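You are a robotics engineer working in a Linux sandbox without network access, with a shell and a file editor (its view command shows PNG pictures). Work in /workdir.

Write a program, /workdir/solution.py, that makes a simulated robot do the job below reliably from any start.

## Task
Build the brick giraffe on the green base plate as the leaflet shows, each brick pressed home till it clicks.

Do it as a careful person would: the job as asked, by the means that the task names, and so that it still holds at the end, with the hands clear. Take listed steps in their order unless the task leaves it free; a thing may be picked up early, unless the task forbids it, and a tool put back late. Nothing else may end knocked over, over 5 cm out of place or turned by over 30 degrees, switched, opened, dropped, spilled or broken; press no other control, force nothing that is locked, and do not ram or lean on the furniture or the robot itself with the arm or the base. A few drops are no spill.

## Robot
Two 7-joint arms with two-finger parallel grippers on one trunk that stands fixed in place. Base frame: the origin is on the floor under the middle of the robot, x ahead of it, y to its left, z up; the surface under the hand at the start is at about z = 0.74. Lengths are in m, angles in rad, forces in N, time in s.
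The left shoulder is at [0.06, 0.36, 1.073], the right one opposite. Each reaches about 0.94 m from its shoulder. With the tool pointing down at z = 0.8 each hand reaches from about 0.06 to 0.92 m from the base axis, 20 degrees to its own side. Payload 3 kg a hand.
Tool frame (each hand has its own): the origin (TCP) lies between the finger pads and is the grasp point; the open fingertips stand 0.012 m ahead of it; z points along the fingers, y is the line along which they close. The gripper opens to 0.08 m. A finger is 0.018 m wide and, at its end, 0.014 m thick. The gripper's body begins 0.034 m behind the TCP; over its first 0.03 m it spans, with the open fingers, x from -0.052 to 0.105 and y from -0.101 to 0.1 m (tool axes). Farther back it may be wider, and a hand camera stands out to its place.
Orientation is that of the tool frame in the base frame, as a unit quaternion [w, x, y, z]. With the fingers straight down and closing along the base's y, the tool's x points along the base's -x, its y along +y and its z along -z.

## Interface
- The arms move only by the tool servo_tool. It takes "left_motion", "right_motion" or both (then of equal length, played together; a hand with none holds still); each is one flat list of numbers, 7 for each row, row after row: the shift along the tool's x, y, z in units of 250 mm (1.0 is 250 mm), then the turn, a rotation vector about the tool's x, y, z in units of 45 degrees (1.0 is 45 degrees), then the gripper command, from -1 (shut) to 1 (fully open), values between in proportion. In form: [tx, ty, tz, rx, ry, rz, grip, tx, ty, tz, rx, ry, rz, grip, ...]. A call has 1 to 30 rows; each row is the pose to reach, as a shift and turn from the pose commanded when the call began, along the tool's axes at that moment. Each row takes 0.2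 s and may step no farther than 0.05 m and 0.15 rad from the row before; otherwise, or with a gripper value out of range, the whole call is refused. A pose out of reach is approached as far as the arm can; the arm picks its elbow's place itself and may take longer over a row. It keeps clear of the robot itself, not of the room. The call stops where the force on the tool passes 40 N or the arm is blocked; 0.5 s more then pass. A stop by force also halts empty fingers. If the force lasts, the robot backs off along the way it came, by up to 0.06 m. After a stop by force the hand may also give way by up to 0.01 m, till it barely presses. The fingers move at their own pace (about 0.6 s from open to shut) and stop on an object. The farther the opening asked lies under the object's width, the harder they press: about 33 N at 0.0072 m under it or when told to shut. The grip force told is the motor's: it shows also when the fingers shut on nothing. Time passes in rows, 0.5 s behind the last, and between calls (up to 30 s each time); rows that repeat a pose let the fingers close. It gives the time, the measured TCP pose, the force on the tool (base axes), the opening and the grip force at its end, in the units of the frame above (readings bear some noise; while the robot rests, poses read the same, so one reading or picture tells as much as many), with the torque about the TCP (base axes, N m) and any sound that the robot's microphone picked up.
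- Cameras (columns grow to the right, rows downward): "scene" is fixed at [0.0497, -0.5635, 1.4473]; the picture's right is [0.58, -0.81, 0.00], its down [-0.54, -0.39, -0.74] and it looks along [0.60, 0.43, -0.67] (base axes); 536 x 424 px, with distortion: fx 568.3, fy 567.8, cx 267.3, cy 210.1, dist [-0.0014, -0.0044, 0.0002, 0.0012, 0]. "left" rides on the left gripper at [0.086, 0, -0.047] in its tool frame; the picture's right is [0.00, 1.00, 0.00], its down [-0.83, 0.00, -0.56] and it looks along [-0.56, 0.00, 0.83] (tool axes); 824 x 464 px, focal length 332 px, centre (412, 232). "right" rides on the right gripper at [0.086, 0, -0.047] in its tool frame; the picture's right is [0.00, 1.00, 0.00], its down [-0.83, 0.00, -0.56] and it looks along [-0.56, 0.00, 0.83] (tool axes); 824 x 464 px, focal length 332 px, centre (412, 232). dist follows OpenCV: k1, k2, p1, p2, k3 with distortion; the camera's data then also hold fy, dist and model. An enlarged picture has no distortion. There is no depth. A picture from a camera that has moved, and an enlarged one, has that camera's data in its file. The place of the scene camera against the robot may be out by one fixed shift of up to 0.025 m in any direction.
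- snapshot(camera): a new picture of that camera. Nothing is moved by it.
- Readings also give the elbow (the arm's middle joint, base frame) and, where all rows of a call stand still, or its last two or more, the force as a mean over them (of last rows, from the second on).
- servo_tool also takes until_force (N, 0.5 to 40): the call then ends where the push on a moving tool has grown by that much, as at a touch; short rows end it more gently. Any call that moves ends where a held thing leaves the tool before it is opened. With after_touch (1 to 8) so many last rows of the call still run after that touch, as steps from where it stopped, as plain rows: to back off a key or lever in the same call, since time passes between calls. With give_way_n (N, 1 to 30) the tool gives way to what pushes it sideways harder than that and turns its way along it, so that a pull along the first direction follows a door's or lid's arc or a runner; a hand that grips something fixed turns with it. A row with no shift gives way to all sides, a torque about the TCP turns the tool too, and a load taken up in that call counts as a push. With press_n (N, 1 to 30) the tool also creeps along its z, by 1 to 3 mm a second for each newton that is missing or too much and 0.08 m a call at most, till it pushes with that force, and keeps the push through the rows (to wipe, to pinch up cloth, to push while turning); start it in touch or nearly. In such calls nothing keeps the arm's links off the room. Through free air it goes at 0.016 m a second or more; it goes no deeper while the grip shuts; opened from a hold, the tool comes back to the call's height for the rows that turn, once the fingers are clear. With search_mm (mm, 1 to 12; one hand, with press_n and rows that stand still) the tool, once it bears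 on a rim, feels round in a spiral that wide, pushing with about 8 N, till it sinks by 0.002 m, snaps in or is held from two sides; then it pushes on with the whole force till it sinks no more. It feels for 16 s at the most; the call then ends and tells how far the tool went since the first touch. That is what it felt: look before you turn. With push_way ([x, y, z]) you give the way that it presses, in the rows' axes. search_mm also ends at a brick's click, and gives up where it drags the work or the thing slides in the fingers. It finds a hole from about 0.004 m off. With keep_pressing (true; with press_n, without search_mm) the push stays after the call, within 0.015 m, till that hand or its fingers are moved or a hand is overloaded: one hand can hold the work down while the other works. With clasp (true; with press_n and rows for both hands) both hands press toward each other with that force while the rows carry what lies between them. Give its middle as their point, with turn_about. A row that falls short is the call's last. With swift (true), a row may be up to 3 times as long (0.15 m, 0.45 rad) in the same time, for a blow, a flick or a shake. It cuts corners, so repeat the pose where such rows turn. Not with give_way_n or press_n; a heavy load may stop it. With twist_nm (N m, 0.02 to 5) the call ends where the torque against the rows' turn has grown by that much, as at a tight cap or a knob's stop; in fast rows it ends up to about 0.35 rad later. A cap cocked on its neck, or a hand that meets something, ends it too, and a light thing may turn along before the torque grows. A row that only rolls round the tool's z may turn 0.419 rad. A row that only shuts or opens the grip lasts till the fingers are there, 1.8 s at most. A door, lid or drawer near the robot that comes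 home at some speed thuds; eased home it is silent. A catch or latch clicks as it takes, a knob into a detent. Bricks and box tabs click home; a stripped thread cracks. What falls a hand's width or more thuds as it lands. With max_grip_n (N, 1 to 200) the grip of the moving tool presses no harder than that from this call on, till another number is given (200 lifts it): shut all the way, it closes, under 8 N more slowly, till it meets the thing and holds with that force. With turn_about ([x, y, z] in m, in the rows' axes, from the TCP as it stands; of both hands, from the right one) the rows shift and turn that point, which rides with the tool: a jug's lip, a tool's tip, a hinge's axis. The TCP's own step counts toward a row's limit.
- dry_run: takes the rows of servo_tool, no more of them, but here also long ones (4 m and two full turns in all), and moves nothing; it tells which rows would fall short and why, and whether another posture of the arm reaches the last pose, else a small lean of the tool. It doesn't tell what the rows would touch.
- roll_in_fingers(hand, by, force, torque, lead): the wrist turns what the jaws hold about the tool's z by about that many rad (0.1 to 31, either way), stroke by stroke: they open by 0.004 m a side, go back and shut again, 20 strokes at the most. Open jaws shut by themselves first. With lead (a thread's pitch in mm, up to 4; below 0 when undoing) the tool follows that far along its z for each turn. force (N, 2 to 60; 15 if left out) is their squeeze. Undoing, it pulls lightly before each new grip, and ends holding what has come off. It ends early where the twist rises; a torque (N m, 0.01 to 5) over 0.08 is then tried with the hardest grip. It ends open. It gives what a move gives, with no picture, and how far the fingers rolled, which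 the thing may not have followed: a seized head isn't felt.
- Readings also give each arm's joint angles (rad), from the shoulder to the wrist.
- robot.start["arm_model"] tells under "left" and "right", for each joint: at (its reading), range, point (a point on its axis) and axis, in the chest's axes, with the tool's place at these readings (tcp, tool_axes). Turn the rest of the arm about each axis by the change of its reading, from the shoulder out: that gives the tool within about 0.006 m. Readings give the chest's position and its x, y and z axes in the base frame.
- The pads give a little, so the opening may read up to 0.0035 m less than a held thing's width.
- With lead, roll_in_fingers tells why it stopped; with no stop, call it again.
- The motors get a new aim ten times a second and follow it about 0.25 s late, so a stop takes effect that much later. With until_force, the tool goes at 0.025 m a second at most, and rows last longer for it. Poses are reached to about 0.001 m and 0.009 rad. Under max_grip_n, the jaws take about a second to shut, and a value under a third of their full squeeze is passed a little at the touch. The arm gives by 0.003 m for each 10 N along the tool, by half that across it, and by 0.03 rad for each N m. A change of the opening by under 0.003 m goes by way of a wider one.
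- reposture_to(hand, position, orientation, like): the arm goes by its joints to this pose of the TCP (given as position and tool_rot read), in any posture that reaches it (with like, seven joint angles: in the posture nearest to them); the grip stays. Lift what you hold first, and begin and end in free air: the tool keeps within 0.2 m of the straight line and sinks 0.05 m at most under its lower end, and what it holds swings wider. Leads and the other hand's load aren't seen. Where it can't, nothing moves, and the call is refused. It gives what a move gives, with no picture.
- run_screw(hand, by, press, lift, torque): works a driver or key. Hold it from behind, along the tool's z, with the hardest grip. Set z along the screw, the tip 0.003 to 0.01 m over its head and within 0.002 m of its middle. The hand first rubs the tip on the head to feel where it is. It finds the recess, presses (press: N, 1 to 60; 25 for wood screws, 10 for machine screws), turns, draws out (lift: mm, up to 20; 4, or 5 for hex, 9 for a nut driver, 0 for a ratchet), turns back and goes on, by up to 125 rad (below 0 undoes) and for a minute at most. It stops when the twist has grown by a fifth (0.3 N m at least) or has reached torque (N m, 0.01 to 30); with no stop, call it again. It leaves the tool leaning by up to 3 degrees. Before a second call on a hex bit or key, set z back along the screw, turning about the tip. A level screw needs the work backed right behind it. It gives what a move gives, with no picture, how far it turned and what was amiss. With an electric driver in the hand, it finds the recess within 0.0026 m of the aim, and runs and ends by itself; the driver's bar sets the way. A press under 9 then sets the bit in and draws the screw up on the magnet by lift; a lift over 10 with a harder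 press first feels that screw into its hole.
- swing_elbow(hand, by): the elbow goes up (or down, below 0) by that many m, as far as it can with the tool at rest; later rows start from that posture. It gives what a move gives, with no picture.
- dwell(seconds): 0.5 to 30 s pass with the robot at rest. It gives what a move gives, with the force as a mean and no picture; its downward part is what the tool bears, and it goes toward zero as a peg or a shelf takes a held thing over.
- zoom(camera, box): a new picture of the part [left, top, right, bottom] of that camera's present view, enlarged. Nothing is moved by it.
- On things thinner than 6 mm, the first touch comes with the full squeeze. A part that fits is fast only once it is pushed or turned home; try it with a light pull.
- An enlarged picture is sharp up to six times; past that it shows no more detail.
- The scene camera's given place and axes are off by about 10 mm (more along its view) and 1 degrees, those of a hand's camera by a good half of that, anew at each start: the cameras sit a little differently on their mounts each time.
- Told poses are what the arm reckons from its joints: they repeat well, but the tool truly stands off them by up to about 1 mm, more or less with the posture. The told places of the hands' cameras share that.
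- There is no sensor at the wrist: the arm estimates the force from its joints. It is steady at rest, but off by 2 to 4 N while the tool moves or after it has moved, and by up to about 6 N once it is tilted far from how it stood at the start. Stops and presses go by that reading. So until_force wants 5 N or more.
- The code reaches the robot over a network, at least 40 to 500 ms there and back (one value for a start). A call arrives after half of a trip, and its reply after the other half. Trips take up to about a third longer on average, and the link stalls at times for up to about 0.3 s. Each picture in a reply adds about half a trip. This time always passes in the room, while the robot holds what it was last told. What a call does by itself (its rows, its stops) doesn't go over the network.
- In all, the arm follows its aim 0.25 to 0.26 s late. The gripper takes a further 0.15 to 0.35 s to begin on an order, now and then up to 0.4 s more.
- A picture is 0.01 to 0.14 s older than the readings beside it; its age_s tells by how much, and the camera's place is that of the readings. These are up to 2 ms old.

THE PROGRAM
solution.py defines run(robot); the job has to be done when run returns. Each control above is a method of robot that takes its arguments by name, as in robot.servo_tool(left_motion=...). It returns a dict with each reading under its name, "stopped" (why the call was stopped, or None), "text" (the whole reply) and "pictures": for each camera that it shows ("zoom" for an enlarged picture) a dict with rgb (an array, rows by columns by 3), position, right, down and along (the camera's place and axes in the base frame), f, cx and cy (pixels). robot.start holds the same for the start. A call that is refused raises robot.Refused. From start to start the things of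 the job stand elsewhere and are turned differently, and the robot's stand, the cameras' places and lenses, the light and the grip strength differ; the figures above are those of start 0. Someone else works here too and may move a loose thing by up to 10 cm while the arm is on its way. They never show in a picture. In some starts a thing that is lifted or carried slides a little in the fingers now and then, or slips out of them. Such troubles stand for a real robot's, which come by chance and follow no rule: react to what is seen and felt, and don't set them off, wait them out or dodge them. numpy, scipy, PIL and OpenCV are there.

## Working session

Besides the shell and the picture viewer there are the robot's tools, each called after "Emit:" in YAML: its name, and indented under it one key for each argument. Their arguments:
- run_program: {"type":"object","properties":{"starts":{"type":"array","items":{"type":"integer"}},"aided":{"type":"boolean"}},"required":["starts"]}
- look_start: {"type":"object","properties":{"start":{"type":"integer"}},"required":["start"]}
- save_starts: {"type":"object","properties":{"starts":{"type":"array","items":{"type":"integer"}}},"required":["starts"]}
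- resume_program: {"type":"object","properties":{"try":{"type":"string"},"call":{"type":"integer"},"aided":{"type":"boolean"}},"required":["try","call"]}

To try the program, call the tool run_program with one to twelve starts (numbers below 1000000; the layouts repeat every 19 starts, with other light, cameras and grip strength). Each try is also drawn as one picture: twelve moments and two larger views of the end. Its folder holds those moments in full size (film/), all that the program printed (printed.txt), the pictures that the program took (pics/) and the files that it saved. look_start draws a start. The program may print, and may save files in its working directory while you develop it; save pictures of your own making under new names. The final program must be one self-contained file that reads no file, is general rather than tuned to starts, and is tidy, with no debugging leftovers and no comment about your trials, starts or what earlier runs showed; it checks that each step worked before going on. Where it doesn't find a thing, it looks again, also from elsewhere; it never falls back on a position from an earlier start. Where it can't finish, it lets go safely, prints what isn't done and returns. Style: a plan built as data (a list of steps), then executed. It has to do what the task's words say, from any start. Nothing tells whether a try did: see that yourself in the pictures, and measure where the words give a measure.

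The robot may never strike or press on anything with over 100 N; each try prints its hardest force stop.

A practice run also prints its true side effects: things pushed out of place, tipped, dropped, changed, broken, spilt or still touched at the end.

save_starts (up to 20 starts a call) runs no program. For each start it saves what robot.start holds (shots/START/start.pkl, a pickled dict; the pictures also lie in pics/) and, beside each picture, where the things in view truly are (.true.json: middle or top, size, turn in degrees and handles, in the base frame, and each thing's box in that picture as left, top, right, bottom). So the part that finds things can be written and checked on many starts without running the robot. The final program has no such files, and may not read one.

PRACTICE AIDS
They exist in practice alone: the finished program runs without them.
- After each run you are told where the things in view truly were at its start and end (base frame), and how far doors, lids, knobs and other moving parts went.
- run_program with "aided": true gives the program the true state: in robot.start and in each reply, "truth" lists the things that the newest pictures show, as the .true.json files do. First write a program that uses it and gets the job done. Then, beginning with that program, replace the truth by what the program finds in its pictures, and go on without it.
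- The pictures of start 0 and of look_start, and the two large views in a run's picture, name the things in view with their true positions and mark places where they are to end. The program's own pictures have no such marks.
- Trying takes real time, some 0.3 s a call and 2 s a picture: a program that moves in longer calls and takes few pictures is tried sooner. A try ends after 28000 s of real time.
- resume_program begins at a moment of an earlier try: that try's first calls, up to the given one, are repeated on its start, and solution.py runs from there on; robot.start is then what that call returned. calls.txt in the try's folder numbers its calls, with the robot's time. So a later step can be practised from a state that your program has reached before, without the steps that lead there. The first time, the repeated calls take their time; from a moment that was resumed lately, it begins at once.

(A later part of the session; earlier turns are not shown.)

```bash
cd /workdir && ls dev dev/src runs 2>/dev/null | head -150 && wc -l dev/src/*.py && cat dev/mk.sh
```

```text
dev:
cal.pkl
calzoom.png
closeset.pkl
dbg.py
ed.py
exp2.py
exp3.py
exp4.py
exp5.py
exp6.py
explib.py
geo0.py
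hl.sh
hoverz.png
lib.py
m1.png
m2.png
mc.py
mc1.txt
mc2.py
mc2.txt
mk.sh
mkset.py
mont.py
o2.txt
press.pkl
presses.py
simplan.py
src
src_v1
src_v2
t1.py
t10.py
t11.py
t12.py
t13.py
t14.py
t15.py
t16.py
t17.py
t18.py
t19.py
t2.py
t20.py
t21.py
t22.py
t23.py
t24.py
t25.py
t26.py
t27.py
t28.py
t3.py
t4.py
t5.py
t6.py
t7.py
t8.py
t9.py
top.py
tr.sh
v.py

dev/src:
a_shapes.py
b_vision.py
c_find.py
d_hand.py
e_scene.py
f_planner.py
g_builder.py

runs:
002_start7
003_start7
004_start7
005_start7
006_start7
007_start0
007_start12
007_start5
008_start0
008_start1
008_start10
008_start12
008_start13
008_start16
008_start2
008_start3
008_start4
008_start5
008_start6
008_start8
009_start12
010_start0
010_start1
010_start11
010_start14
010_start3
010_start4
010_start7
010_start9
011_start7
012_start1
012_start10
012_start13
012_start14
012_start2
012_start6
013_start21
013_start24
013_start27
013_start31
013_start34
013_start35
013_start36
013_start37
  286 dev/src/a_shapes.py
  269 dev/src/b_vision.py
  211 dev/src/c_find.py
  180 dev/src/d_hand.py
  223 dev/src/e_scene.py
  251 dev/src/f_planner.py
  391 dev/src/g_builder.py
 1811 total
#!/bin/bash
cd /workdir
if [ "$1" = final ]; then cat dev/src/*.py > solution.py; else cat dev/src/*.py dev/dbg.py $1 > solution.py; fi
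python3 -c "import ast;ast.parse(open('solution.py').read())" && wc -l solution.py
```

```bash
cd /workdir && cat dev/src/a_shapes.py dev/src/d_hand.py
```

```text
"""Builds the leaflet's brick giraffe on the green base plate.

The hand cameras are calibrated on the plate's studs, every brick is found by fitting its edges to
the pictures, and the plan (a list of steps) is carried out brick by brick: look, grip, measure the
brick in the hand against the model built so far, press it home, and check that it sits.
"""
import contextlib
import copy
import functools
from collections import Counter, namedtuple
from itertools import islice, product

import cv2
import numpy as np
from scipy.optimize import least_squares
from scipy.spatial import ConvexHull, cKDTree
from scipy.spatial.transform import Rotation

# ---------------------------------------------------------------------------------- the bricks

PITCH = 0.016
LAYER = 0.0192
PLATE_THICKNESS = 0.0066
PLAY = 0.00025
STUD_HEIGHT = 0.0042
STUD_RADIUS = 0.00463
BORE_RADIUS = 0.00286
SLOPE_LIP = 0.0067
HORN_RADIUS, HORN_CHAMFER = 0.0078, 0.0004
WALL = 0.003
TUBE_RADII = (0.0046, 0.0062)

# Studs along x, studs along y, and the form. A slope has its studs at -x and falls toward +x.
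KINDS = {
    "2x2": (2, 2, "block"),
    "2x3": (3, 2, "block"),
    "2x6": (6, 2, "block"),
    "2x2 slope": (2, 2, "slope"),
    "2x3 slope": (3, 2, "slope"),
    "horn": (1, 1, "round"),
    "plate": (10, 6, "block"),
}

# ------------------------------------------------------------------------------------ the plan

# The leaflet's step, the brick, and its middle in the columns, rows and layers of the view from
# above (column 0 at the tail, row 0 at the bottom), with its turn in degrees and the place along
# its length where the fingers take it so as to press amid the studs that it covers.
Step = namedtuple("Step", "number colour kind column row layer turn grip", defaults=(0, 0.0))
PLAN = [
    Step(2, "black", "2x2", 1.5, 2.5, 0),
    Step(2, "black", "2x2", 5.5, 2.5, 0),
    Step(2, "light green", "2x2", 8.5, 0.5, 0),
    Step(3, "yellow", "2x2", 1.5, 2.5, 1),
    Step(3, "yellow", "2x2", 5.5, 2.5, 1),
    Step(4, "yellow", "2x2", 1.5, 2.5, 2),
    Step(4, "yellow", "2x2", 5.5, 2.5, 2),
    Step(5, "yellow", "2x6", 3.5, 2.5, 3),
    Step(6, "yellow", "2x2", 5.5, 2.5, 4),
    Step(6, "brown", "2x2", 3.5, 2.5, 4),
    Step(6, "yellow", "2x2 slope", 1.5, 2.5, 4, 180),
    Step(7, "brown", "2x2", 5.5, 2.5, 5),
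    Step(7, "yellow", "2x2 slope", 3.5, 2.5, 5, 180),
    Step(8, "yellow", "2x2", 5.5, 2.5, 6),
    Step(8, "brown", "2x2", 5.5, 2.5, 7),
    Step(9, "yellow", "2x2", 5.5, 2.5, 8),
    Step(9, "yellow", "2x3", 6, 2.5, 9, 0, -0.008),
    Step(10, "yellow", "2x3 slope", 6, 2.5, 10),
    Step(11, "black", "horn", 5, 2, 11),
    Step(11, "black", "horn", 5, 3, 11),
]

# --------------------------------------------------------------------- poses (4 x 4 matrices)


def frame(rotation=None, position=(0, 0, 0)):
    T = np.eye(4)
    if rotation is not None:
        T[:3, :3] = rotation
    T[:3, 3] = position
    return T


def shift(x=0.0, y=0.0, z=0.0):
    return frame(None, (x, y, z))


def turn(x=0.0, y=0.0, z=0.0):
    return frame(Rotation.from_rotvec((x, y, z)).as_matrix())


def upright(x, y, z, yaw):
    return shift(x, y, z) @ turn(z=yaw)


def inverse(T):
    return frame(T[:3, :3].T, -T[:3, :3].T @ T[:3, 3])


def apply(T, points):
    return np.asarray(points) @ T[:3, :3].T + T[:3, 3]


def rotvec(T):
    return Rotation.from_matrix(T[:3, :3]).as_rotvec()


def heading(T):
    """The turn about the vertical, read from the y axis so that a pitch does not matter."""
    return np.arctan2(-T[0, 1], T[1, 1])


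def wrap(angle):
    return (angle + np.pi) % (2 * np.pi) - np.pi


def gap(A, B):
    """The level distance between two poses."""
    return np.linalg.norm(A[:2, 3] - B[:2, 3])


def seat(step):
    """The pose of a step's brick (the middle of its foot) in the plate's frame."""
    return upright((step.column - 4.5) * PITCH, (step.row - 2.5) * PITCH,
                   PLATE_THICKNESS + step.layer * LAYER, np.radians(step.turn))


# -------------------------------------------------------------------------------------- shapes

# Edge samples (points, tangents, the length each stands for), convex solids as sets of planes,
# samples along the axes of round parts (point, radius, length), and the corners of the hull.
Shape = namedtuple("Shape", "points tangents lengths solids rounds corners")


def solid(corners):
    planes = np.unique(np.round(ConvexHull(corners).equations, 6), axis=0)
    return np.resize(planes, (14, 4))


def box_corners(xs, ys, zs):
    return np.array([(x, y, z) for x in xs for y in ys for z in zs], float)


def circle(x, y, z, radius, count, share=1):
    angles = np.arange(count) * 2 * np.pi / count
    out = np.column_stack([np.cos(angles), np.sin(angles), np.zeros(count)])
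    return (np.array([x, y, z]) + radius * out, np.cross([0, 0, 1], out),
            np.full(count, share * 2 * np.pi * radius / count))


def segment(a, b):
    a, b = np.array(a, float), np.array(b, float)
    length = np.linalg.norm(b - a)
    count = max(2, round(length / 0.0025))
    along = (np.arange(count)[:, None] + 0.5) / count
    return a + along * (b - a), np.tile((b - a) / length, (count, 1)), np.full(count, length / count)


def post(x, y, radius, low, high):
    return np.vstack([circle(x, y, z, radius, 12)[0] for z in (low, high)])


def axis_of(x, y, radius, low, high):
    points, _, lengths = segment((x, y, low), (x, y, high))
    return np.column_stack([points, np.full(len(points), radius), lengths])


def half_size(kind):
    columns, rows, form = KINDS[kind]
    if form == "round":
        return np.array([HORN_RADIUS, HORN_RADIUS])
    return np.array([columns, rows]) * PITCH / 2 - PLAY


def underside(kind):
    """The edges of a brick's hollow."""
    columns, _, form = KINDS[kind]
    if form == "round":
        return [circle(0, 0, 0, STUD_RADIUS, 12)]
    mouth = np.array([(-1, -1, 0), (1, -1, 0), (1, 1, 0), (-1, 1, 0)]) * np.r_[half_size(kind) - WALL, 0]
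    return ([segment(p, q) for p, q in zip(mouth, np.roll(mouth, 1, 0))]
            + [circle((k - columns / 2) * PITCH, 0, 0, radius, 14) for k in range(1, columns) for radius in TUBE_RADII])


@functools.cache
def shape_of(kind):
    columns, rows, form = KINDS[kind]
    a, b = half_size(kind)
    top, edges = (PLATE_THICKNESS, []) if kind == "plate" else (LAYER, underside(kind))
    chamfer, rounds = HORN_CHAMFER if form == "round" else 0, [np.zeros((0, 5))]
    if form == "round":
        edges += [circle(0, 0, z, r, 36, share) for z, r, share in
                  ((chamfer, a, 1), (top - chamfer, a, 0.5), (top, a - chamfer, 0.5))]
        bodies = [post(0, 0, a, 0, top - chamfer)]
        rounds.append(axis_of(0, 0, a, 0, top))
    else:
        side = [(-a, 0), (a, 0), (a, top), (-a, top)]
        if form == "slope":
            side[2:3] = [(a, SLOPE_LIP), (PITCH - a, top)]
        edges += [segment((x, -b, z), (x, b, z)) for x, z in side]
        edges += [segment((p[0], y, p[1]), (q[0], y, q[1]))
                  for p, q in zip(side, side[1:] + side[:1]) for y in (-b, b)]
        bodies = [np.array([(x, y, z) for x, z in side for y in (-b, b)])]
    for column in range(1 if form == "slope" else columns):
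        for row in range(rows):
            x, y = (column - (columns - 1) / 2) * PITCH, (row - (rows - 1) / 2) * PITCH
            edges += [circle(x, y, top, STUD_RADIUS, 12), circle(x, y, top + STUD_HEIGHT - chamfer, STUD_RADIUS, 12),
                      circle(x, y, top + STUD_HEIGHT, BORE_RADIUS, 10)]
            bodies.append(post(x, y, STUD_RADIUS, top, top + STUD_HEIGHT - chamfer))
            rounds += [axis_of(x, y, STUD_RADIUS, top, top + STUD_HEIGHT)] * (kind != "plate")
    corners = np.vstack(bodies)
    return Shape(*(np.concatenate(part) for part in zip(*edges)), np.array([solid(c) for c in bodies]),
                 np.vstack(rounds), corners[ConvexHull(corners).vertices])


def centre_of(kind):
    """About where a brick's weight lies."""
    if KINDS[kind][2] == "slope":
        return np.array([-0.15 * half_size(kind)[0], 0, 0.48 * LAYER])
    return np.array([0, 0, 0.57 * LAYER])


def resting(kind, attitude):
    """The pose of a brick so turned that has its centre over the origin and touches the level 0."""
    x, y, _ = apply(attitude, centre_of(kind))
    return shift(-x, -y, -apply(attitude, shape_of(kind).corners)[:, 2].min()) @ attitude


@functools.cache
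def fallen_poses(kind):
    """The ways in which a brick can lie other than upright."""
    columns, rows, form = KINDS[kind]
    if form == "slope":
        run = 2 * half_size(kind)[0] - PITCH / 2 - STUD_RADIUS
        incline = np.arctan2(LAYER + STUD_HEIGHT - SLOPE_LIP, run)
        turns = [turn(x=np.pi / 2), turn(x=-np.pi / 2), turn(y=-np.pi / 2), turn(y=np.pi - incline)]
    else:
        turns = [turn(x=np.pi / 2), turn(y=np.pi)] + (columns != rows) * [turn(y=np.pi / 2)]
    return [resting(kind, attitude) for attitude in turns]


def placed(shape, T):
    return Shape(apply(T, shape.points), shape.tangents @ T[:3, :3].T, shape.lengths, shape.solids @ inverse(T),
                 np.hstack([apply(T, shape.rounds[:, :3]), shape.rounds[:, 3:]]), apply(T, shape.corners))


def joined(shapes):
    return Shape(*(np.concatenate(part) for part in zip(*shapes)))


@functools.cache
def model_after(count):
    """The plate with the first count bricks of the plan on it."""
    return joined([shape_of("plate")] + [placed(shape_of(s.kind), seat(s)) for s in PLAN[:count]])


def part_near(shape, point, radius):
    """The shape with only those of its edges that lie near the point."""
    near = np.linalg.norm(shape.points - point, axis=1) < radius
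    return shape._replace(points=shape.points[near], tangents=shape.tangents[near], lengths=shape.lengths[near],
                          rounds=shape.rounds[np.linalg.norm(shape.rounds[:, :3] - point, axis=1) < radius])


def finger_corners(opening):
    """The tip and the shank of both fingers, in the tool's frame."""
    inner, parts = opening / 2, []
    for side in (-1, 1):
        parts.append(box_corners((-0.0098, 0.0098), side * (inner + np.array([0, 0.0148])), (-0.008, 0.0125)))
        parts.append(np.vstack([
            box_corners((-0.0105, 0.0105), side * (inner + np.array([0, 0.018])), (-0.006,)),
            box_corners((-0.012, 0.012), side * (inner + np.array([0, 0.036])), (-0.04,))]))
    return parts


def unblocked(points, eye, solids):
    """Which of the points no solid hides from the eye; a line of sight that grazes a face counts as hidden."""
    points = points + 0.003 * (eye - points) / np.linalg.norm(eye - points, axis=1, keepdims=True)
    planes = solids.reshape(-1, 4).astype(np.float32)
    height = points.astype(np.float32) @ planes[:, :3].T + (planes[:, 3] - np.float32(3e-4))
    rate = (eye - points).astype(np.float32) @ planes[:, :3].T
    rate[rate == 0] = 1e-9
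    crossing = (-height / rate).reshape(len(points), *solids.shape[:2])
    entering = rate.reshape(crossing.shape) < 0
    return ~(np.where(entering, crossing, 0).max(2) < np.where(entering, 1, crossing).min(2)).any(1)


# ----------------------------------------------------------------------------------- the hands

DOWN = frame(np.diag([-1.0, 1.0, -1.0]))
WIDE_OPEN = 0.08
WRIST_BACK, WRIST_ASIDE = 0.207, 0.088
LONGEST_STRETCH, NEAREST_WRIST, REACH_RESERVE = 0.71, 0.217, 0.004
WRIST_MIDDLE, WRIST_RANGE = 1.05, 2.55
# How far the arm gives, in m for each N that it presses down: upward, and away from the shoulder.
GIVE_UPWARD, GIVE_OUTWARD = 0.0003, 0.00007


class Trouble(Exception):
    """A step went wrong in a way that a fresh look and another try may mend."""


class Hand:
    """One arm with its gripper and camera; poses are those of the tool in the base frame."""

    def __init__(self, robot, side, readings):
        self.robot, self.side, self.readings = robot, side, readings
        self.sign = 1 if side == "left" else -1
        self.shoulder = np.array(robot.start["arm_model"][side]["point"][0]) + readings["chest position"]
        told = robot.start["pictures"][side]
        axes = Rotation.from_matrix(np.column_stack([told["right"], told["down"], told["along"]]))
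        self.mount = inverse(self.tool) @ frame(axes.as_matrix(), told["position"])
        self.size = np.array(told["rgb"].shape[1::-1])
        self.lens = {name: told[name] for name in ("f", "cx", "cy")}
        self.asked_opening = WIDE_OPEN
        self.tint = np.ones(3)

    def call(self, control, **arguments):
        """Calls one of the robot's controls, keeps its readings and counts the joints heard to close."""
        try:
            reply = control(**arguments)
        except self.robot.Refused as refusal:
            raise Trouble(f"a call was refused: {refusal}") from None
        heard = str(reply.get("heard") or "")
        self.readings.update(reply, clicks=self.readings["clicks"] + heard.count("click") - heard.count("pop"))
        return reply

    def read(self, name):
        return self.readings[f"{self.side}_{name}"]

    @property
    def tool(self):
        w, x, y, z = self.read("tool_rot")
        return frame(Rotation.from_quat([x, y, z, w]).as_matrix(), self.read("position"))

    @property
    def opening(self):
        return self.read("opening")

    def play(self, poses, **options):
        """Plays the poses as rows of one call."""
        back, rows = inverse(self.tool), []
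        for T in poses:
            step = back @ T
            rows += [*step[:3, 3] / 0.25, *rotvec(step) / (np.pi / 4), 2 * self.asked_opening / WIDE_OPEN - 1]
        return self.call(self.robot.servo_tool, **{f"{self.side}_motion": [float(v) for v in rows]}, **options)

    def twist_between(self, A, B):
        """The turn about the vertical from A to B that keeps the last joint in its range."""
        return self.wrist_angle(B) - self.wrist_angle(A) + self.bearing(B) - self.bearing(A)

    def bearing(self, T):
        return np.arctan2(*(T[:2, 3] - self.shoulder[:2])[::-1])

    def wrist_angle(self, T):
        """The tool's heading against the arm's, from the middle of the wrist's range."""
        return wrap(heading(T) - self.bearing(T) + self.sign * WRIST_MIDDLE)

    def wrist(self, T):
        """Where the forearm ends when the tool is at T."""
        above = apply(T, (0, 0, -WRIST_BACK))
        back = self.shoulder - above
        back -= (back @ T[:3, 2]) * T[:3, 2]
        return above + WRIST_ASIDE * back / np.linalg.norm(back)

    def stretch(self, T):
        return np.linalg.norm(self.wrist(T) - self.shoulder)

    def out_of_reach(self, T, reserve=0.0):
        """How much too far from the shoulder the pose lies; below 0 where it is too near."""
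        arm = self.wrist(T) - self.shoulder
        return (max(np.linalg.norm(arm) - LONGEST_STRETCH + reserve, 0)
                - max(NEAREST_WRIST + reserve - np.linalg.norm(arm[:2]), 0))

    def reaches(self, T):
        outward = T[:3, 2] @ turn(z=self.bearing(T))[:3, 0]
        return abs(self.wrist_angle(T)) < WRIST_RANGE and outward < 0.7 and not self.out_of_reach(T, REACH_RESERVE)

    def within_reach(self, T):
        """The pose, shifted toward the shoulder or away from it as far as it takes to reach it."""
        for _ in range(4):
            if excess := self.out_of_reach(T):
                T = shift(*-excess * turn(z=self.bearing(T))[:3, 0]) @ T
        return T

    def viewpoint(self, point, yaw, tilt, distance):
        """The pose from which the camera looks at the point; a tilt makes it look more steeply."""
        return upright(*point, yaw) @ turn(y=tilt) @ DOWN @ shift(*-apply(self.mount, (0, 0, distance)))

    def path(self, start, goal, pace=0.04):
        """Evenly spaced poses from start (left out) to goal, on a line that bends to stay in reach."""
        twist = self.twist_between(start, goal)
        lean = rotvec(inverse(turn(z=twist) @ start) @ goal)
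        way = goal[:3, 3] - start[:3, 3]
        least = 1 + int(max(np.linalg.norm(way) / pace, (abs(twist) + np.linalg.norm(lean)) / 0.14))
        for count in range(least, 2 * least + 2):
            poses = [self.within_reach(frame((turn(z=s * twist) @ start @ turn(*s * lean))[:3, :3], start[:3, 3] + s * way))
                     for s in np.arange(1, count + 1) / count]
            if np.linalg.norm(np.diff([T[:3, 3] for T in (start, *poses)], axis=0), axis=1).max() < 0.046:
                break
        return poses

    def move(self, *goals, pace=0.04, **options):
        """Goes through the goals, with a short rest at each."""
        poses = [self.tool]
        for goal in goals:
            poses += self.path(poses[-1], goal, pace) + [goal]
        for k in range(1, len(poses), 30):
            reply = self.play(poses[k:k + 30], **options)
            if reply["stopped"]:
                break
        return reply

    def raise_elbow(self):
        """Brings the elbow back over the arm's line, from which it wanders as the wrist turns."""
        aside = (self.read("elbow") - self.shoulder) @ turn(z=self.bearing(self.tool))[:3, 1]
        if abs(aside) > 0.075:
            with contextlib.suppress(Trouble):
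                self.call(self.robot.swing_elbow, hand=self.side, by=0.3)

    def press(self, force, travel=0.0):
        """Presses down with the force; the push leans toward the shoulder, so that the arm's give
        does not shove the work aside."""
        lean = GIVE_OUTWARD * force / (GIVE_UPWARD * force + travel)
        way = apply(turn(z=self.bearing(self.tool)), (-lean, 0, -1)) @ self.tool[:3, :3]
        self.play([self.tool] * 8, press_n=force, push_way=[float(v) for v in way / np.linalg.norm(way)])

    def set_fingers(self, opening):
        self.asked_opening = min(opening, WIDE_OPEN)
        self.play([self.tool])

    def let_go(self, opening):
        """Opens the fingers and then draws them up."""
        self.asked_opening = min(opening, WIDE_OPEN)
        self.play([self.tool] + self.path(self.tool, shift(z=0.045) @ self.tool, pace=0.02))

    def look(self, points=None):
        """A new picture: of the whole view, or enlarged round the points."""
        if points is None:
            data = self.call(self.robot.snapshot, camera=self.side)["pictures"][self.side]
        else:
            local = apply(inverse(self.tool @ self.mount), points)
            pixels = local[:, :2] / np.maximum(local[:, 2:], 0.01) * self.lens["f"] + [self.lens["cx"], self.lens["cy"]]
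            low, high = np.clip([pixels.min(0), pixels.max(0)], 0, self.size)
            size = np.floor(self.size * np.clip(((high - low) / self.size).max(), 0.2, 0.95))
            corner = np.round(np.clip((low + high - size) / 2, 0, self.size - size))
            box = [int(v) for v in (*corner, *(corner + size))]
            data = self.call(self.robot.zoom, camera=self.side, box=box)["pictures"]["zoom"]
        return Picture(data, self.tool, self.mount, self.opening)


def solve_mount(mount, sightings, floor):
    """The camera's mount and the plate's pose that best agree with (tool pose, plate in camera) pairs."""
    def unpack(x):
        return mount @ shift(*x[:3]) @ turn(*x[3:6]), upright(*x[6:])

    def errors(x):
        camera, plate = unpack(x)
        misfits = [inverse(plate) @ tool @ camera @ seen for tool, seen in sightings]
        return np.concatenate([np.r_[m[:3, 3] / 0.0003, rotvec(m) / 0.002] for m in misfits]
                              + [x[:3] / 0.006, x[3:6] / 0.01, (x[8:9] - floor) / 0.0007])

    first = sightings[0][0] @ mount @ sightings[0][1]
    result = least_squares(errors, np.r_[np.zeros(6), first[:3, 3], heading(first)], loss="soft_l1", x_scale=0.01)
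    return *unpack(result.x), np.sqrt(np.mean(result.fun[:-7] ** 2))
```

```bash
cd /workdir && cat dev/src/g_builder.py
```

```text
# ------------------------------------------------------------------------------- doing the job

OVERVIEWS = [(0.48, 0.2), (0.58, 0.17), (0.4, 0.25)]
CALIBRATION_VIEWS = np.radians([(-70, -10), (0, 25), (80, 20), (160, 0)])
PRESSING_FORCES = {"horn": (10, 16), "2x6": (30,), "2x3 slope": (30,)}
# Where, in the plate's x and y, a brick that did not go on is aimed at the following tries.
NUDGES = 0.0007 * np.array([(0, 0), (0, 0), (1, 0), (-1, 0), (0, 1), (0, -1), (1, 1), (-1, -1), (1, -1), (-1, 1)])
# Heights over its seat: a brick that is on its studs lies lower, and one that rests on them no higher.
SUNK, RESTING = 0.003, 0.006
TRIES = 8


class Load:
    """A brick in a hand, with its pose in the tool's frame."""

    def __init__(self, grasp):
        self.hand, self.brick, self.grip = grasp.hand, grasp.brick, grasp.grip
        self.hold = inverse(self.hand.tool) @ self.brick.pose @ grasp.spin
        self.shape = shape_of(self.brick.kind)

    @property
    def pose(self):
        return self.hand.tool @ self.hold

    @property
    def gripped(self):
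        return self.hand.opening > 0.008

    def tool_for(self, pose):
        return pose @ inverse(self.hold)

    def measure(self, picture):
        """Finds how the brick sits in the fingers, in which it may have slid or swung."""
        fit = locate(picture, self.shape, [self.pose], 0.004, ANYHOW)
        if fit.support < CONVINCING:
            slid = [picture.tool @ shift(z=z) @ turn(y=pitch) @ self.hold
                    for z in (-0.003, 0, 0.003, 0.006, 0.009) for pitch in np.arange(-0.4, 0.45, 0.1)]
            fit = max(fit, locate(picture, self.shape, slid, 0.008, ANYHOW, tries=4), key=lambda f: f.support)
        if fit.support < 0.45 or not self.gripped:
            raise Trouble("the brick in the hand is not to be made out")
        self.hold = inverse(picture.tool) @ fit.pose


class Builder:
    def __init__(self, robot):
        self.readings = dict(robot.start, clicks=0)
        self.hands = [Hand(robot, side, self.readings) for side in ("left", "right")]
        self.scene = None
        self.load = None
        self.given_up = 0

    # Moving

    def travel(self, hand, goal):
        """Moves the hand to the goal by a free way, with the other arm out of it."""
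        for other in self.hands:
            if other is not hand:
                self.park(other)
        self.follow_route(hand, goal)

    def park(self, hand):
        if gap(hand.tool, self.scene.parking(hand)) > 0.03 or hand.tool[2, 3] < 1.05:
            self.follow_route(hand, self.scene.parking(hand))

    def follow_route(self, hand, goal):
        loaded = self.load and self.load.hand is hand
        corners = apply(self.load.hold, self.load.shape.corners) if loaded else None
        hand.raise_elbow()
        reply = hand.move(*self.scene.route(hand, goal, corners))
        if loaded and not self.load.gripped:
            raise Trouble("the brick slipped out of the fingers")
        if reply["stopped"] or np.linalg.norm(hand.tool[:3, 3] - goal[:3, 3]) > 0.015:
            raise Trouble(f"the {hand.side} hand did not get where it was sent")

    def view_from(self, hand, pose):
        """A picture from the pose, or from as near it as there is room and reach."""
        hand.asked_opening = WIDE_OPEN
        self.travel(hand, self.scene.with_room(hand, pose))
        return hand.look()

    def view_of(self, point, tilt, distance, yaw=0.0):
        """A picture of the point by the nearer hand, and its colour masks."""
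        hand = self.nearer_hand(point)
        picture = self.view_from(hand, hand.viewpoint(point, yaw, tilt, distance))
        return picture, colour_masks(picture, hand.tint)

    def nearer_hand(self, point):
        return min(self.hands, key=lambda hand: np.linalg.norm(point - hand.shoulder))

    # Looking

    def prepare(self):
        self.take_bearings()
        for hand in sorted(self.hands, key=lambda hand: -gap(self.scene.plate, shift(*hand.shoulder))):
            self.calibrate(hand)
        self.survey()

    def take_bearings(self):
        """Finds the plate, the tray and the leaflet from high above."""
        pictures, masks, floor = [], [], TABLE + TRAY_THICKNESS
        for x, y in OVERVIEWS:
            for hand in sorted(self.hands, key=lambda hand: hand.sign * hand.tool[1, 3]):
                hand.raise_elbow()
                hand.move(shift(z=max(1.1 - hand.tool[2, 3], 0)) @ hand.tool,
                          upright(x, y * hand.sign, 1.1, 0) @ turn(y=0.26) @ DOWN)
            fits = []
            for hand in self.hands:
                pictures.append(hand.look())
                hand.tint = grey_of(pictures[-1])
                masks.append(colour_masks(pictures[-1], hand.tint))
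                fits.append(find_plate(pictures[-1], masks[-1], floor, model_after(0)))
            if any(fits):
                plate = max(filter(None, fits), key=merit_of).pose
                scene = Scene(upright(*plate[:2, 3], floor, heading(plate)))
                if scene.note_furniture(pictures, masks):
                    self.scene = scene
                    return
        raise Trouble("the base plate on its tray is not to be seen")

    def calibrate(self, hand):
        """Finds how the camera sits on the hand from four views of the plate; each view is fitted
        once more where all of them together put the plate."""
        scene, model, views = self.scene, model_after(0), []
        guesses = [shift(z=z) @ T for z in (-0.009, -0.003, 0.003, 0.009) for T in turned(scene.plate, (-0.015, 0.015))]
        for angle, tilt in CALIBRATION_VIEWS:
            yaw = hand.bearing(scene.plate) - hand.sign * angle
            picture = self.view_from(hand, hand.viewpoint(scene.plate[:3, 3], yaw, tilt, 0.19))
            fit = on_right_studs(picture, model, locate(picture, model, guesses, 0.016, ANYHOW, tries=3), ANYHOW)
            views.append((picture, fit))
        for _ in range(2):
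            sightings = [(picture.tool, inverse(picture.camera) @ fit.pose) for picture, fit in views if fit.support > 0.5]
            if len(sightings) < 3:
                raise Trouble("the base plate is not where it was seen")
            mount, plate, misfit = solve_mount(hand.mount, sightings, TABLE + TRAY_THICKNESS)
            views = [(picture, refine(picture, model, picture.camera @ inverse(picture.tool @ mount) @ plate, ANYHOW))
                     for picture, _ in views]
        if misfit > 2:
            raise Trouble("the views of the base plate disagree")
        hand.mount, scene.plate, scene.floor = mount, plate, plate[2, 3]

    def survey(self):
        """Finds everything anew; while bricks are missing it looks more closely, round the model
        and from farther on."""
        scene = self.scene
        lanes = np.linspace(-0.28, 0.44, 4)
        if gap(self.hands[0].tool, scene.parking(self.hands[0])) > 0.03:
            lanes = lanes[::-1]
        views = [self.view_of(apply(scene.tray, (-0.04, y, 0)), 0.26, 0.35) for y in lanes]
        scene.note_plate(views)
        scene.note_furniture(*zip(*views))
        scene.bricks = []
        for view in views:
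            scene.note_bricks(*view)
        self.clear_up_doubts()
        plate, hand = scene.plate[:3, 3], self.nearer_hand(scene.plate[:3, 3])
        further = [(plate, 0.15, 0.28, hand.bearing(scene.plate) - hand.sign * angle) for angle in (-1.2, 0.9, 3.0)]
        further += [(apply(scene.tray, (x, y, 0)), 0.4, 0.33) for x in (0.12, -0.2) for y in lanes[::-1]]
        for view in further:
            if -scene.stock():
                scene.note_bricks(*self.view_of(*view))
                self.clear_up_doubts()

    def clear_up_doubts(self):
        for _ in range(6):
            for brick in self.scene.doubtful()[:1]:
                self.inspect(brick)

    def inspect(self, brick):
        """Looks closely at what lies where a brick was seen, from a side that the model leaves free."""
        scene, centre = self.scene, brick.centre
        hand, around = self.nearer_hand(centre), centre + box_corners((-0.02, 0.02), (-0.02, 0.02), (0.01,))

        def drawback(pose):
            distance = np.linalg.norm((pose @ hand.mount)[:3, 3] - centre)
            return distance - 0.3 * scene.in_view(hand, pose, around) + 0.02 * abs(heading(pose))

        yaws = hand.bearing(brick.pose) - hand.sign * (WRIST_MIDDLE + np.linspace(-2.1, 2.1, 5))
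        picture = self.view_from(hand, min((scene.with_room(hand, hand.viewpoint(centre, yaw, 0.3, 0.19)) for yaw in yaws),
                                           key=drawback))
        scene.bricks.remove(brick)
        scene.note_bricks(picture, colour_masks(picture, hand.tint), centre)
        for found in scene.bricks:
            found.checked |= np.linalg.norm(found.centre - centre) < 0.035

    def pinpoint(self, hand, brick):
        """Measures a loose brick from just above it; tells whether it is and lies as was thought."""
        scene, kind, before = self.scene, brick.kind, brick.pose
        reach, blockers = np.linalg.norm(half_size(kind)) + 0.015, [shape.solids[:1] for shape in scene.model()]
        picture = hand.look(brick.centre + box_corners((-reach, reach), (-reach, reach), (-0.012, 0.012)))
        fit = locate(picture, shape_of(kind), turned(before, (0, -0.06, 0.06)), 0.012, STANDING, blockers)
        fit = with_lean(picture, kind, fit, blockers)
        for other, pose in look_alikes(kind, fit.pose):
            rival = locate(picture, shape_of(other), [pose], 0.006, STANDING, blockers)
            if rival.support > CONVINCING and merit_of(rival) > 1.05 * merit_of(fit):
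                brick.kind, fit = other, rival
        if fit.support < (0.5 if brick.checked else 0.6):
            if not brick.checked:
                self.inspect(brick)
            if brick.checked or -scene.stock():
                raise Trouble("the brick is not where it was seen")
            return False
        brick.pose = scene.grounded(picture, brick.kind, fit.pose)
        return brick.kind == kind and gap(brick.pose, before) < 0.004 and np.linalg.norm(rotvec(inverse(before) @ brick.pose)) < 0.12

    def look_at_seat(self, step):
        load = self.load
        round_seat = apply(self.scene.plate @ seat(step), box_corners((-0.035, 0.035), (-0.03, 0.03), (-LAYER, 0)))
        return load.hand.look(np.vstack([round_seat, apply(load.pose, load.shape.corners)]) if step.layer else None)

    def sight(self, step):
        """Measures, in one picture, the brick in the hand and the model under it."""
        scene, load, picture = self.scene, self.load, self.look_at_seat(step)
        load.measure(picture)
        model = part_near(model_after(scene.built), seat(step)[:3, 3], 0.07 if step.layer else 0.2)
        blockers = [placed(load.shape, load.pose).solids]
        fit = locate(picture, model, [scene.plate], 0.006, STANDING, blockers)
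        if step.layer == 0:
            fit = on_right_studs(picture, model, fit, STANDING, blockers)
        if fit.support < 0.42:
            raise Trouble("the model is not where it was")
        scene.plate = fit.pose

    # Handling

    def pick(self, grasp):
        """Takes the brick; gives False where a near look calls for another grasp."""
        hand, brick = grasp.hand, grasp.brick
        hand.asked_opening = grasp.opening
        self.travel(hand, shift(z=0.03) @ brick.pose @ grasp.spin @ grasp.grip.pose)
        if not self.pinpoint(hand, brick):
            return False
        goal = brick.pose @ grasp.spin @ grasp.grip.pose
        with self.scene.noting_mishap(goal):
            hand.move(shift(z=0.021) @ goal, goal, pace=0.011, until_force=9)
            if hand.tool[2, 3] > goal[2, 3] + 0.0025:
                raise Trouble("the fingers met something on the way down")
            hand.set_fingers(0)
            self.load = Load(grasp)
            self.scene.bricks.remove(brick)
            if not self.load.gripped or hand.opening > grasp.grip.width + 0.004:
                raise Trouble("the fingers did not get hold of the brick")
        return True

    def lay_down(self, pose):
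        """Sets the brick down in the pose, and looks how it lies if it was to topple from there."""
        load, brick, level = self.load, self.load.brick, pose[2, 2] > 0.995
        goal = load.tool_for(pose)
        with self.scene.noting_mishap(goal):
            self.travel(load.hand, shift(z=0.02) @ goal)
            load.hand.move(shift(z=-0.003 * level) @ goal, pace=0.003, until_force=6)
            if load.hand.tool[2, 3] > goal[2, 3] + 0.014:
                raise Trouble("something is in the way where the brick was to be laid")
        brick.pose = shift(*apply(load.pose, centre_of(brick.kind))[:2], self.scene.tray[2, 3]) @ resting(brick.kind, frame(pose[:3, :3]))
        brick.merit, brick.checked, brick.laid_at = 0.0, False, self.scene.built
        self.scene.bricks.append(brick)
        self.release()
        if not level:
            self.inspect(brick)

    def release(self):
        load, self.load = self.load, None
        load.hand.let_go(max(load.grip.width, load.hand.opening) + 0.012)

    def lower(self, step, nudge):
        """Sets the brick on its studs, coming down a little aside of any neighbour."""
        scene, load = self.scene, self.load
        goal = load.tool_for(scene.plate @ shift(*nudge) @ seat(step))
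        if load.hand.out_of_reach(goal) or goal[2, 2] > -np.cos(0.3):
            raise Trouble("the brick sits too badly in the fingers")
        aside = np.zeros(3)
        for other in PLAN[:scene.built]:
            way = scene.plate[:3, :3] @ (seat(step) - seat(other))[:3, 3]
            if other.layer == step.layer and np.linalg.norm(way) < 2.5 * PITCH:
                aside += 0.002 * way / np.linalg.norm(way)
        beside = [shift(*aside) @ shift(z=z) @ goal for z in (0.028, 0.011)] if aside.any() else []
        if not load.hand.move(*beside, shift(z=0.009) @ goal, pace=0.011, until_force=9)["stopped"]:
            load.hand.play([shift(z=z) @ goal for z in np.arange(0.0075, -0.002, -0.0015)], until_force=6)
        if not load.gripped:
            raise Trouble("the brick slipped out of the fingers")

    def height_over(self, step, anew=False):
        """How high the brick in the hand is over its seat; anew, after a look at how it sits in the fingers."""
        if anew:
            with contextlib.suppress(Trouble):
                self.load.measure(self.look_at_seat(step))
        return (inverse(self.scene.plate @ seat(step)) @ self.load.pose)[2, 3]

    def loose_joints(self):
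        """How many of the bricks that are built in have not been heard to click and stay."""
        return self.scene.built - self.readings["clicks"]

    def set_on(self, step, nudge):
        """Lowers the brick and presses it; tells whether it has gone onto its studs."""
        hand, clicks = self.load.hand, self.readings["clicks"]
        self.lower(step, nudge)
        if self.height_over(step, anew=self.height_over(step) > RESTING - 0.001) < RESTING:
            for force in PRESSING_FORCES.get(step.kind, (20, 30)):
                hand.press(force, travel=np.clip(self.height_over(step), 0, SUNK))
                if self.readings["clicks"] > clicks or self.height_over(step) > SUNK:
                    break
        return self.height_over(step, anew=self.readings["clicks"] <= clicks or self.height_over(step) > SUNK) < SUNK

    def press_home(self, step):
        """Lets the brick go; while a joint is loose, it is gripped and pressed again, amid and toward its ends."""
        load, hand = self.load, self.load.hand
        self.load, opening = None, load.grip.width + 0.012
        length = np.clip(half_size(step.kind)[0] - 0.016, 0, 0.032)
        hand.let_go(opening)
        for x in (0, length, -length):
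            if self.loose_joints() <= self.given_up:
                break
            goal = self.scene.plate @ seat(step) @ shift(x) @ load.grip.pose
            if not hand.move(shift(z=0.02) @ goal, goal, pace=0.011, until_force=9)["stopped"]:
                hand.set_fingers(0)
                hand.press(16 if step.kind == "horn" else 30)
            hand.let_go(opening)
        self.given_up = self.loose_joints()

    def build_in(self, step):
        scene, load = self.scene, self.load
        for nudge in NUDGES:
            self.travel(load.hand, shift(z=HOVER) @ load.tool_for(scene.plate @ seat(step)))
            self.sight(step)
            self.given_up = min(self.given_up, self.loose_joints())
            if self.set_on(step, nudge):
                scene.built += 1
                self.press_home(step)
                return
            load.hand.move(shift(z=0.03) @ load.hand.tool, pace=0.01)
        raise Trouble("the brick does not go onto its studs")

    def carry_out(self, index):
        """Does one step of the plan, first righting or laying aside any brick that calls for it."""
        for _ in range(14):
            if self.scene.built > index:
                return
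            grasp, spot = next_action(self.scene, self.hands)
            if self.pick(grasp):
                self.build_in(PLAN[index]) if spot is None else self.lay_down(spot)
        raise Trouble("no brick comes to hand")

    def free_hands(self):
        """Lays down what a hand still holds."""
        load = self.load
        if load and load.gripped:
            grip = load.grip._replace(pose=inverse(load.hold))
            spot = next(free_spots(self.scene, load.hand, load.brick, grip, True), None)
            if spot is not None:
                self.lay_down(spot)
        if self.load:
            self.release()

    def recover(self):
        self.free_hands()
        self.survey()

    def withdraw(self):
        if self.scene:
            self.free_hands()
            for hand in self.hands:
                self.park(hand)


def persist(action, recovery=None):
    """Tries the action till it works, with the recovery between tries; tells whether it did."""
    for attempt in range(TRIES):
        try:
            if attempt and recovery:
                recovery()
            action()
            return True
        except Trouble as trouble:
            print(f"  trouble: {trouble}")
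    return False


def run(robot):
    builder = Builder(robot)
    if persist(builder.prepare):
        for index in range(len(PLAN)):
            if not persist(functools.partial(builder.carry_out, index), builder.recover):
                break
    persist(builder.withdraw)
    done = builder.scene.built if builder.scene else 0
    if done and builder.loose_joints() > 0:
        print(f"not done: {builder.loose_joints()} of the joints did not click home")
    for step in PLAN[done:]:
        print(f"not done: leaflet step {step.number}, {step.colour} {step.kind}")
    print(f"{done} of {len(PLAN)} bricks are built in")
```

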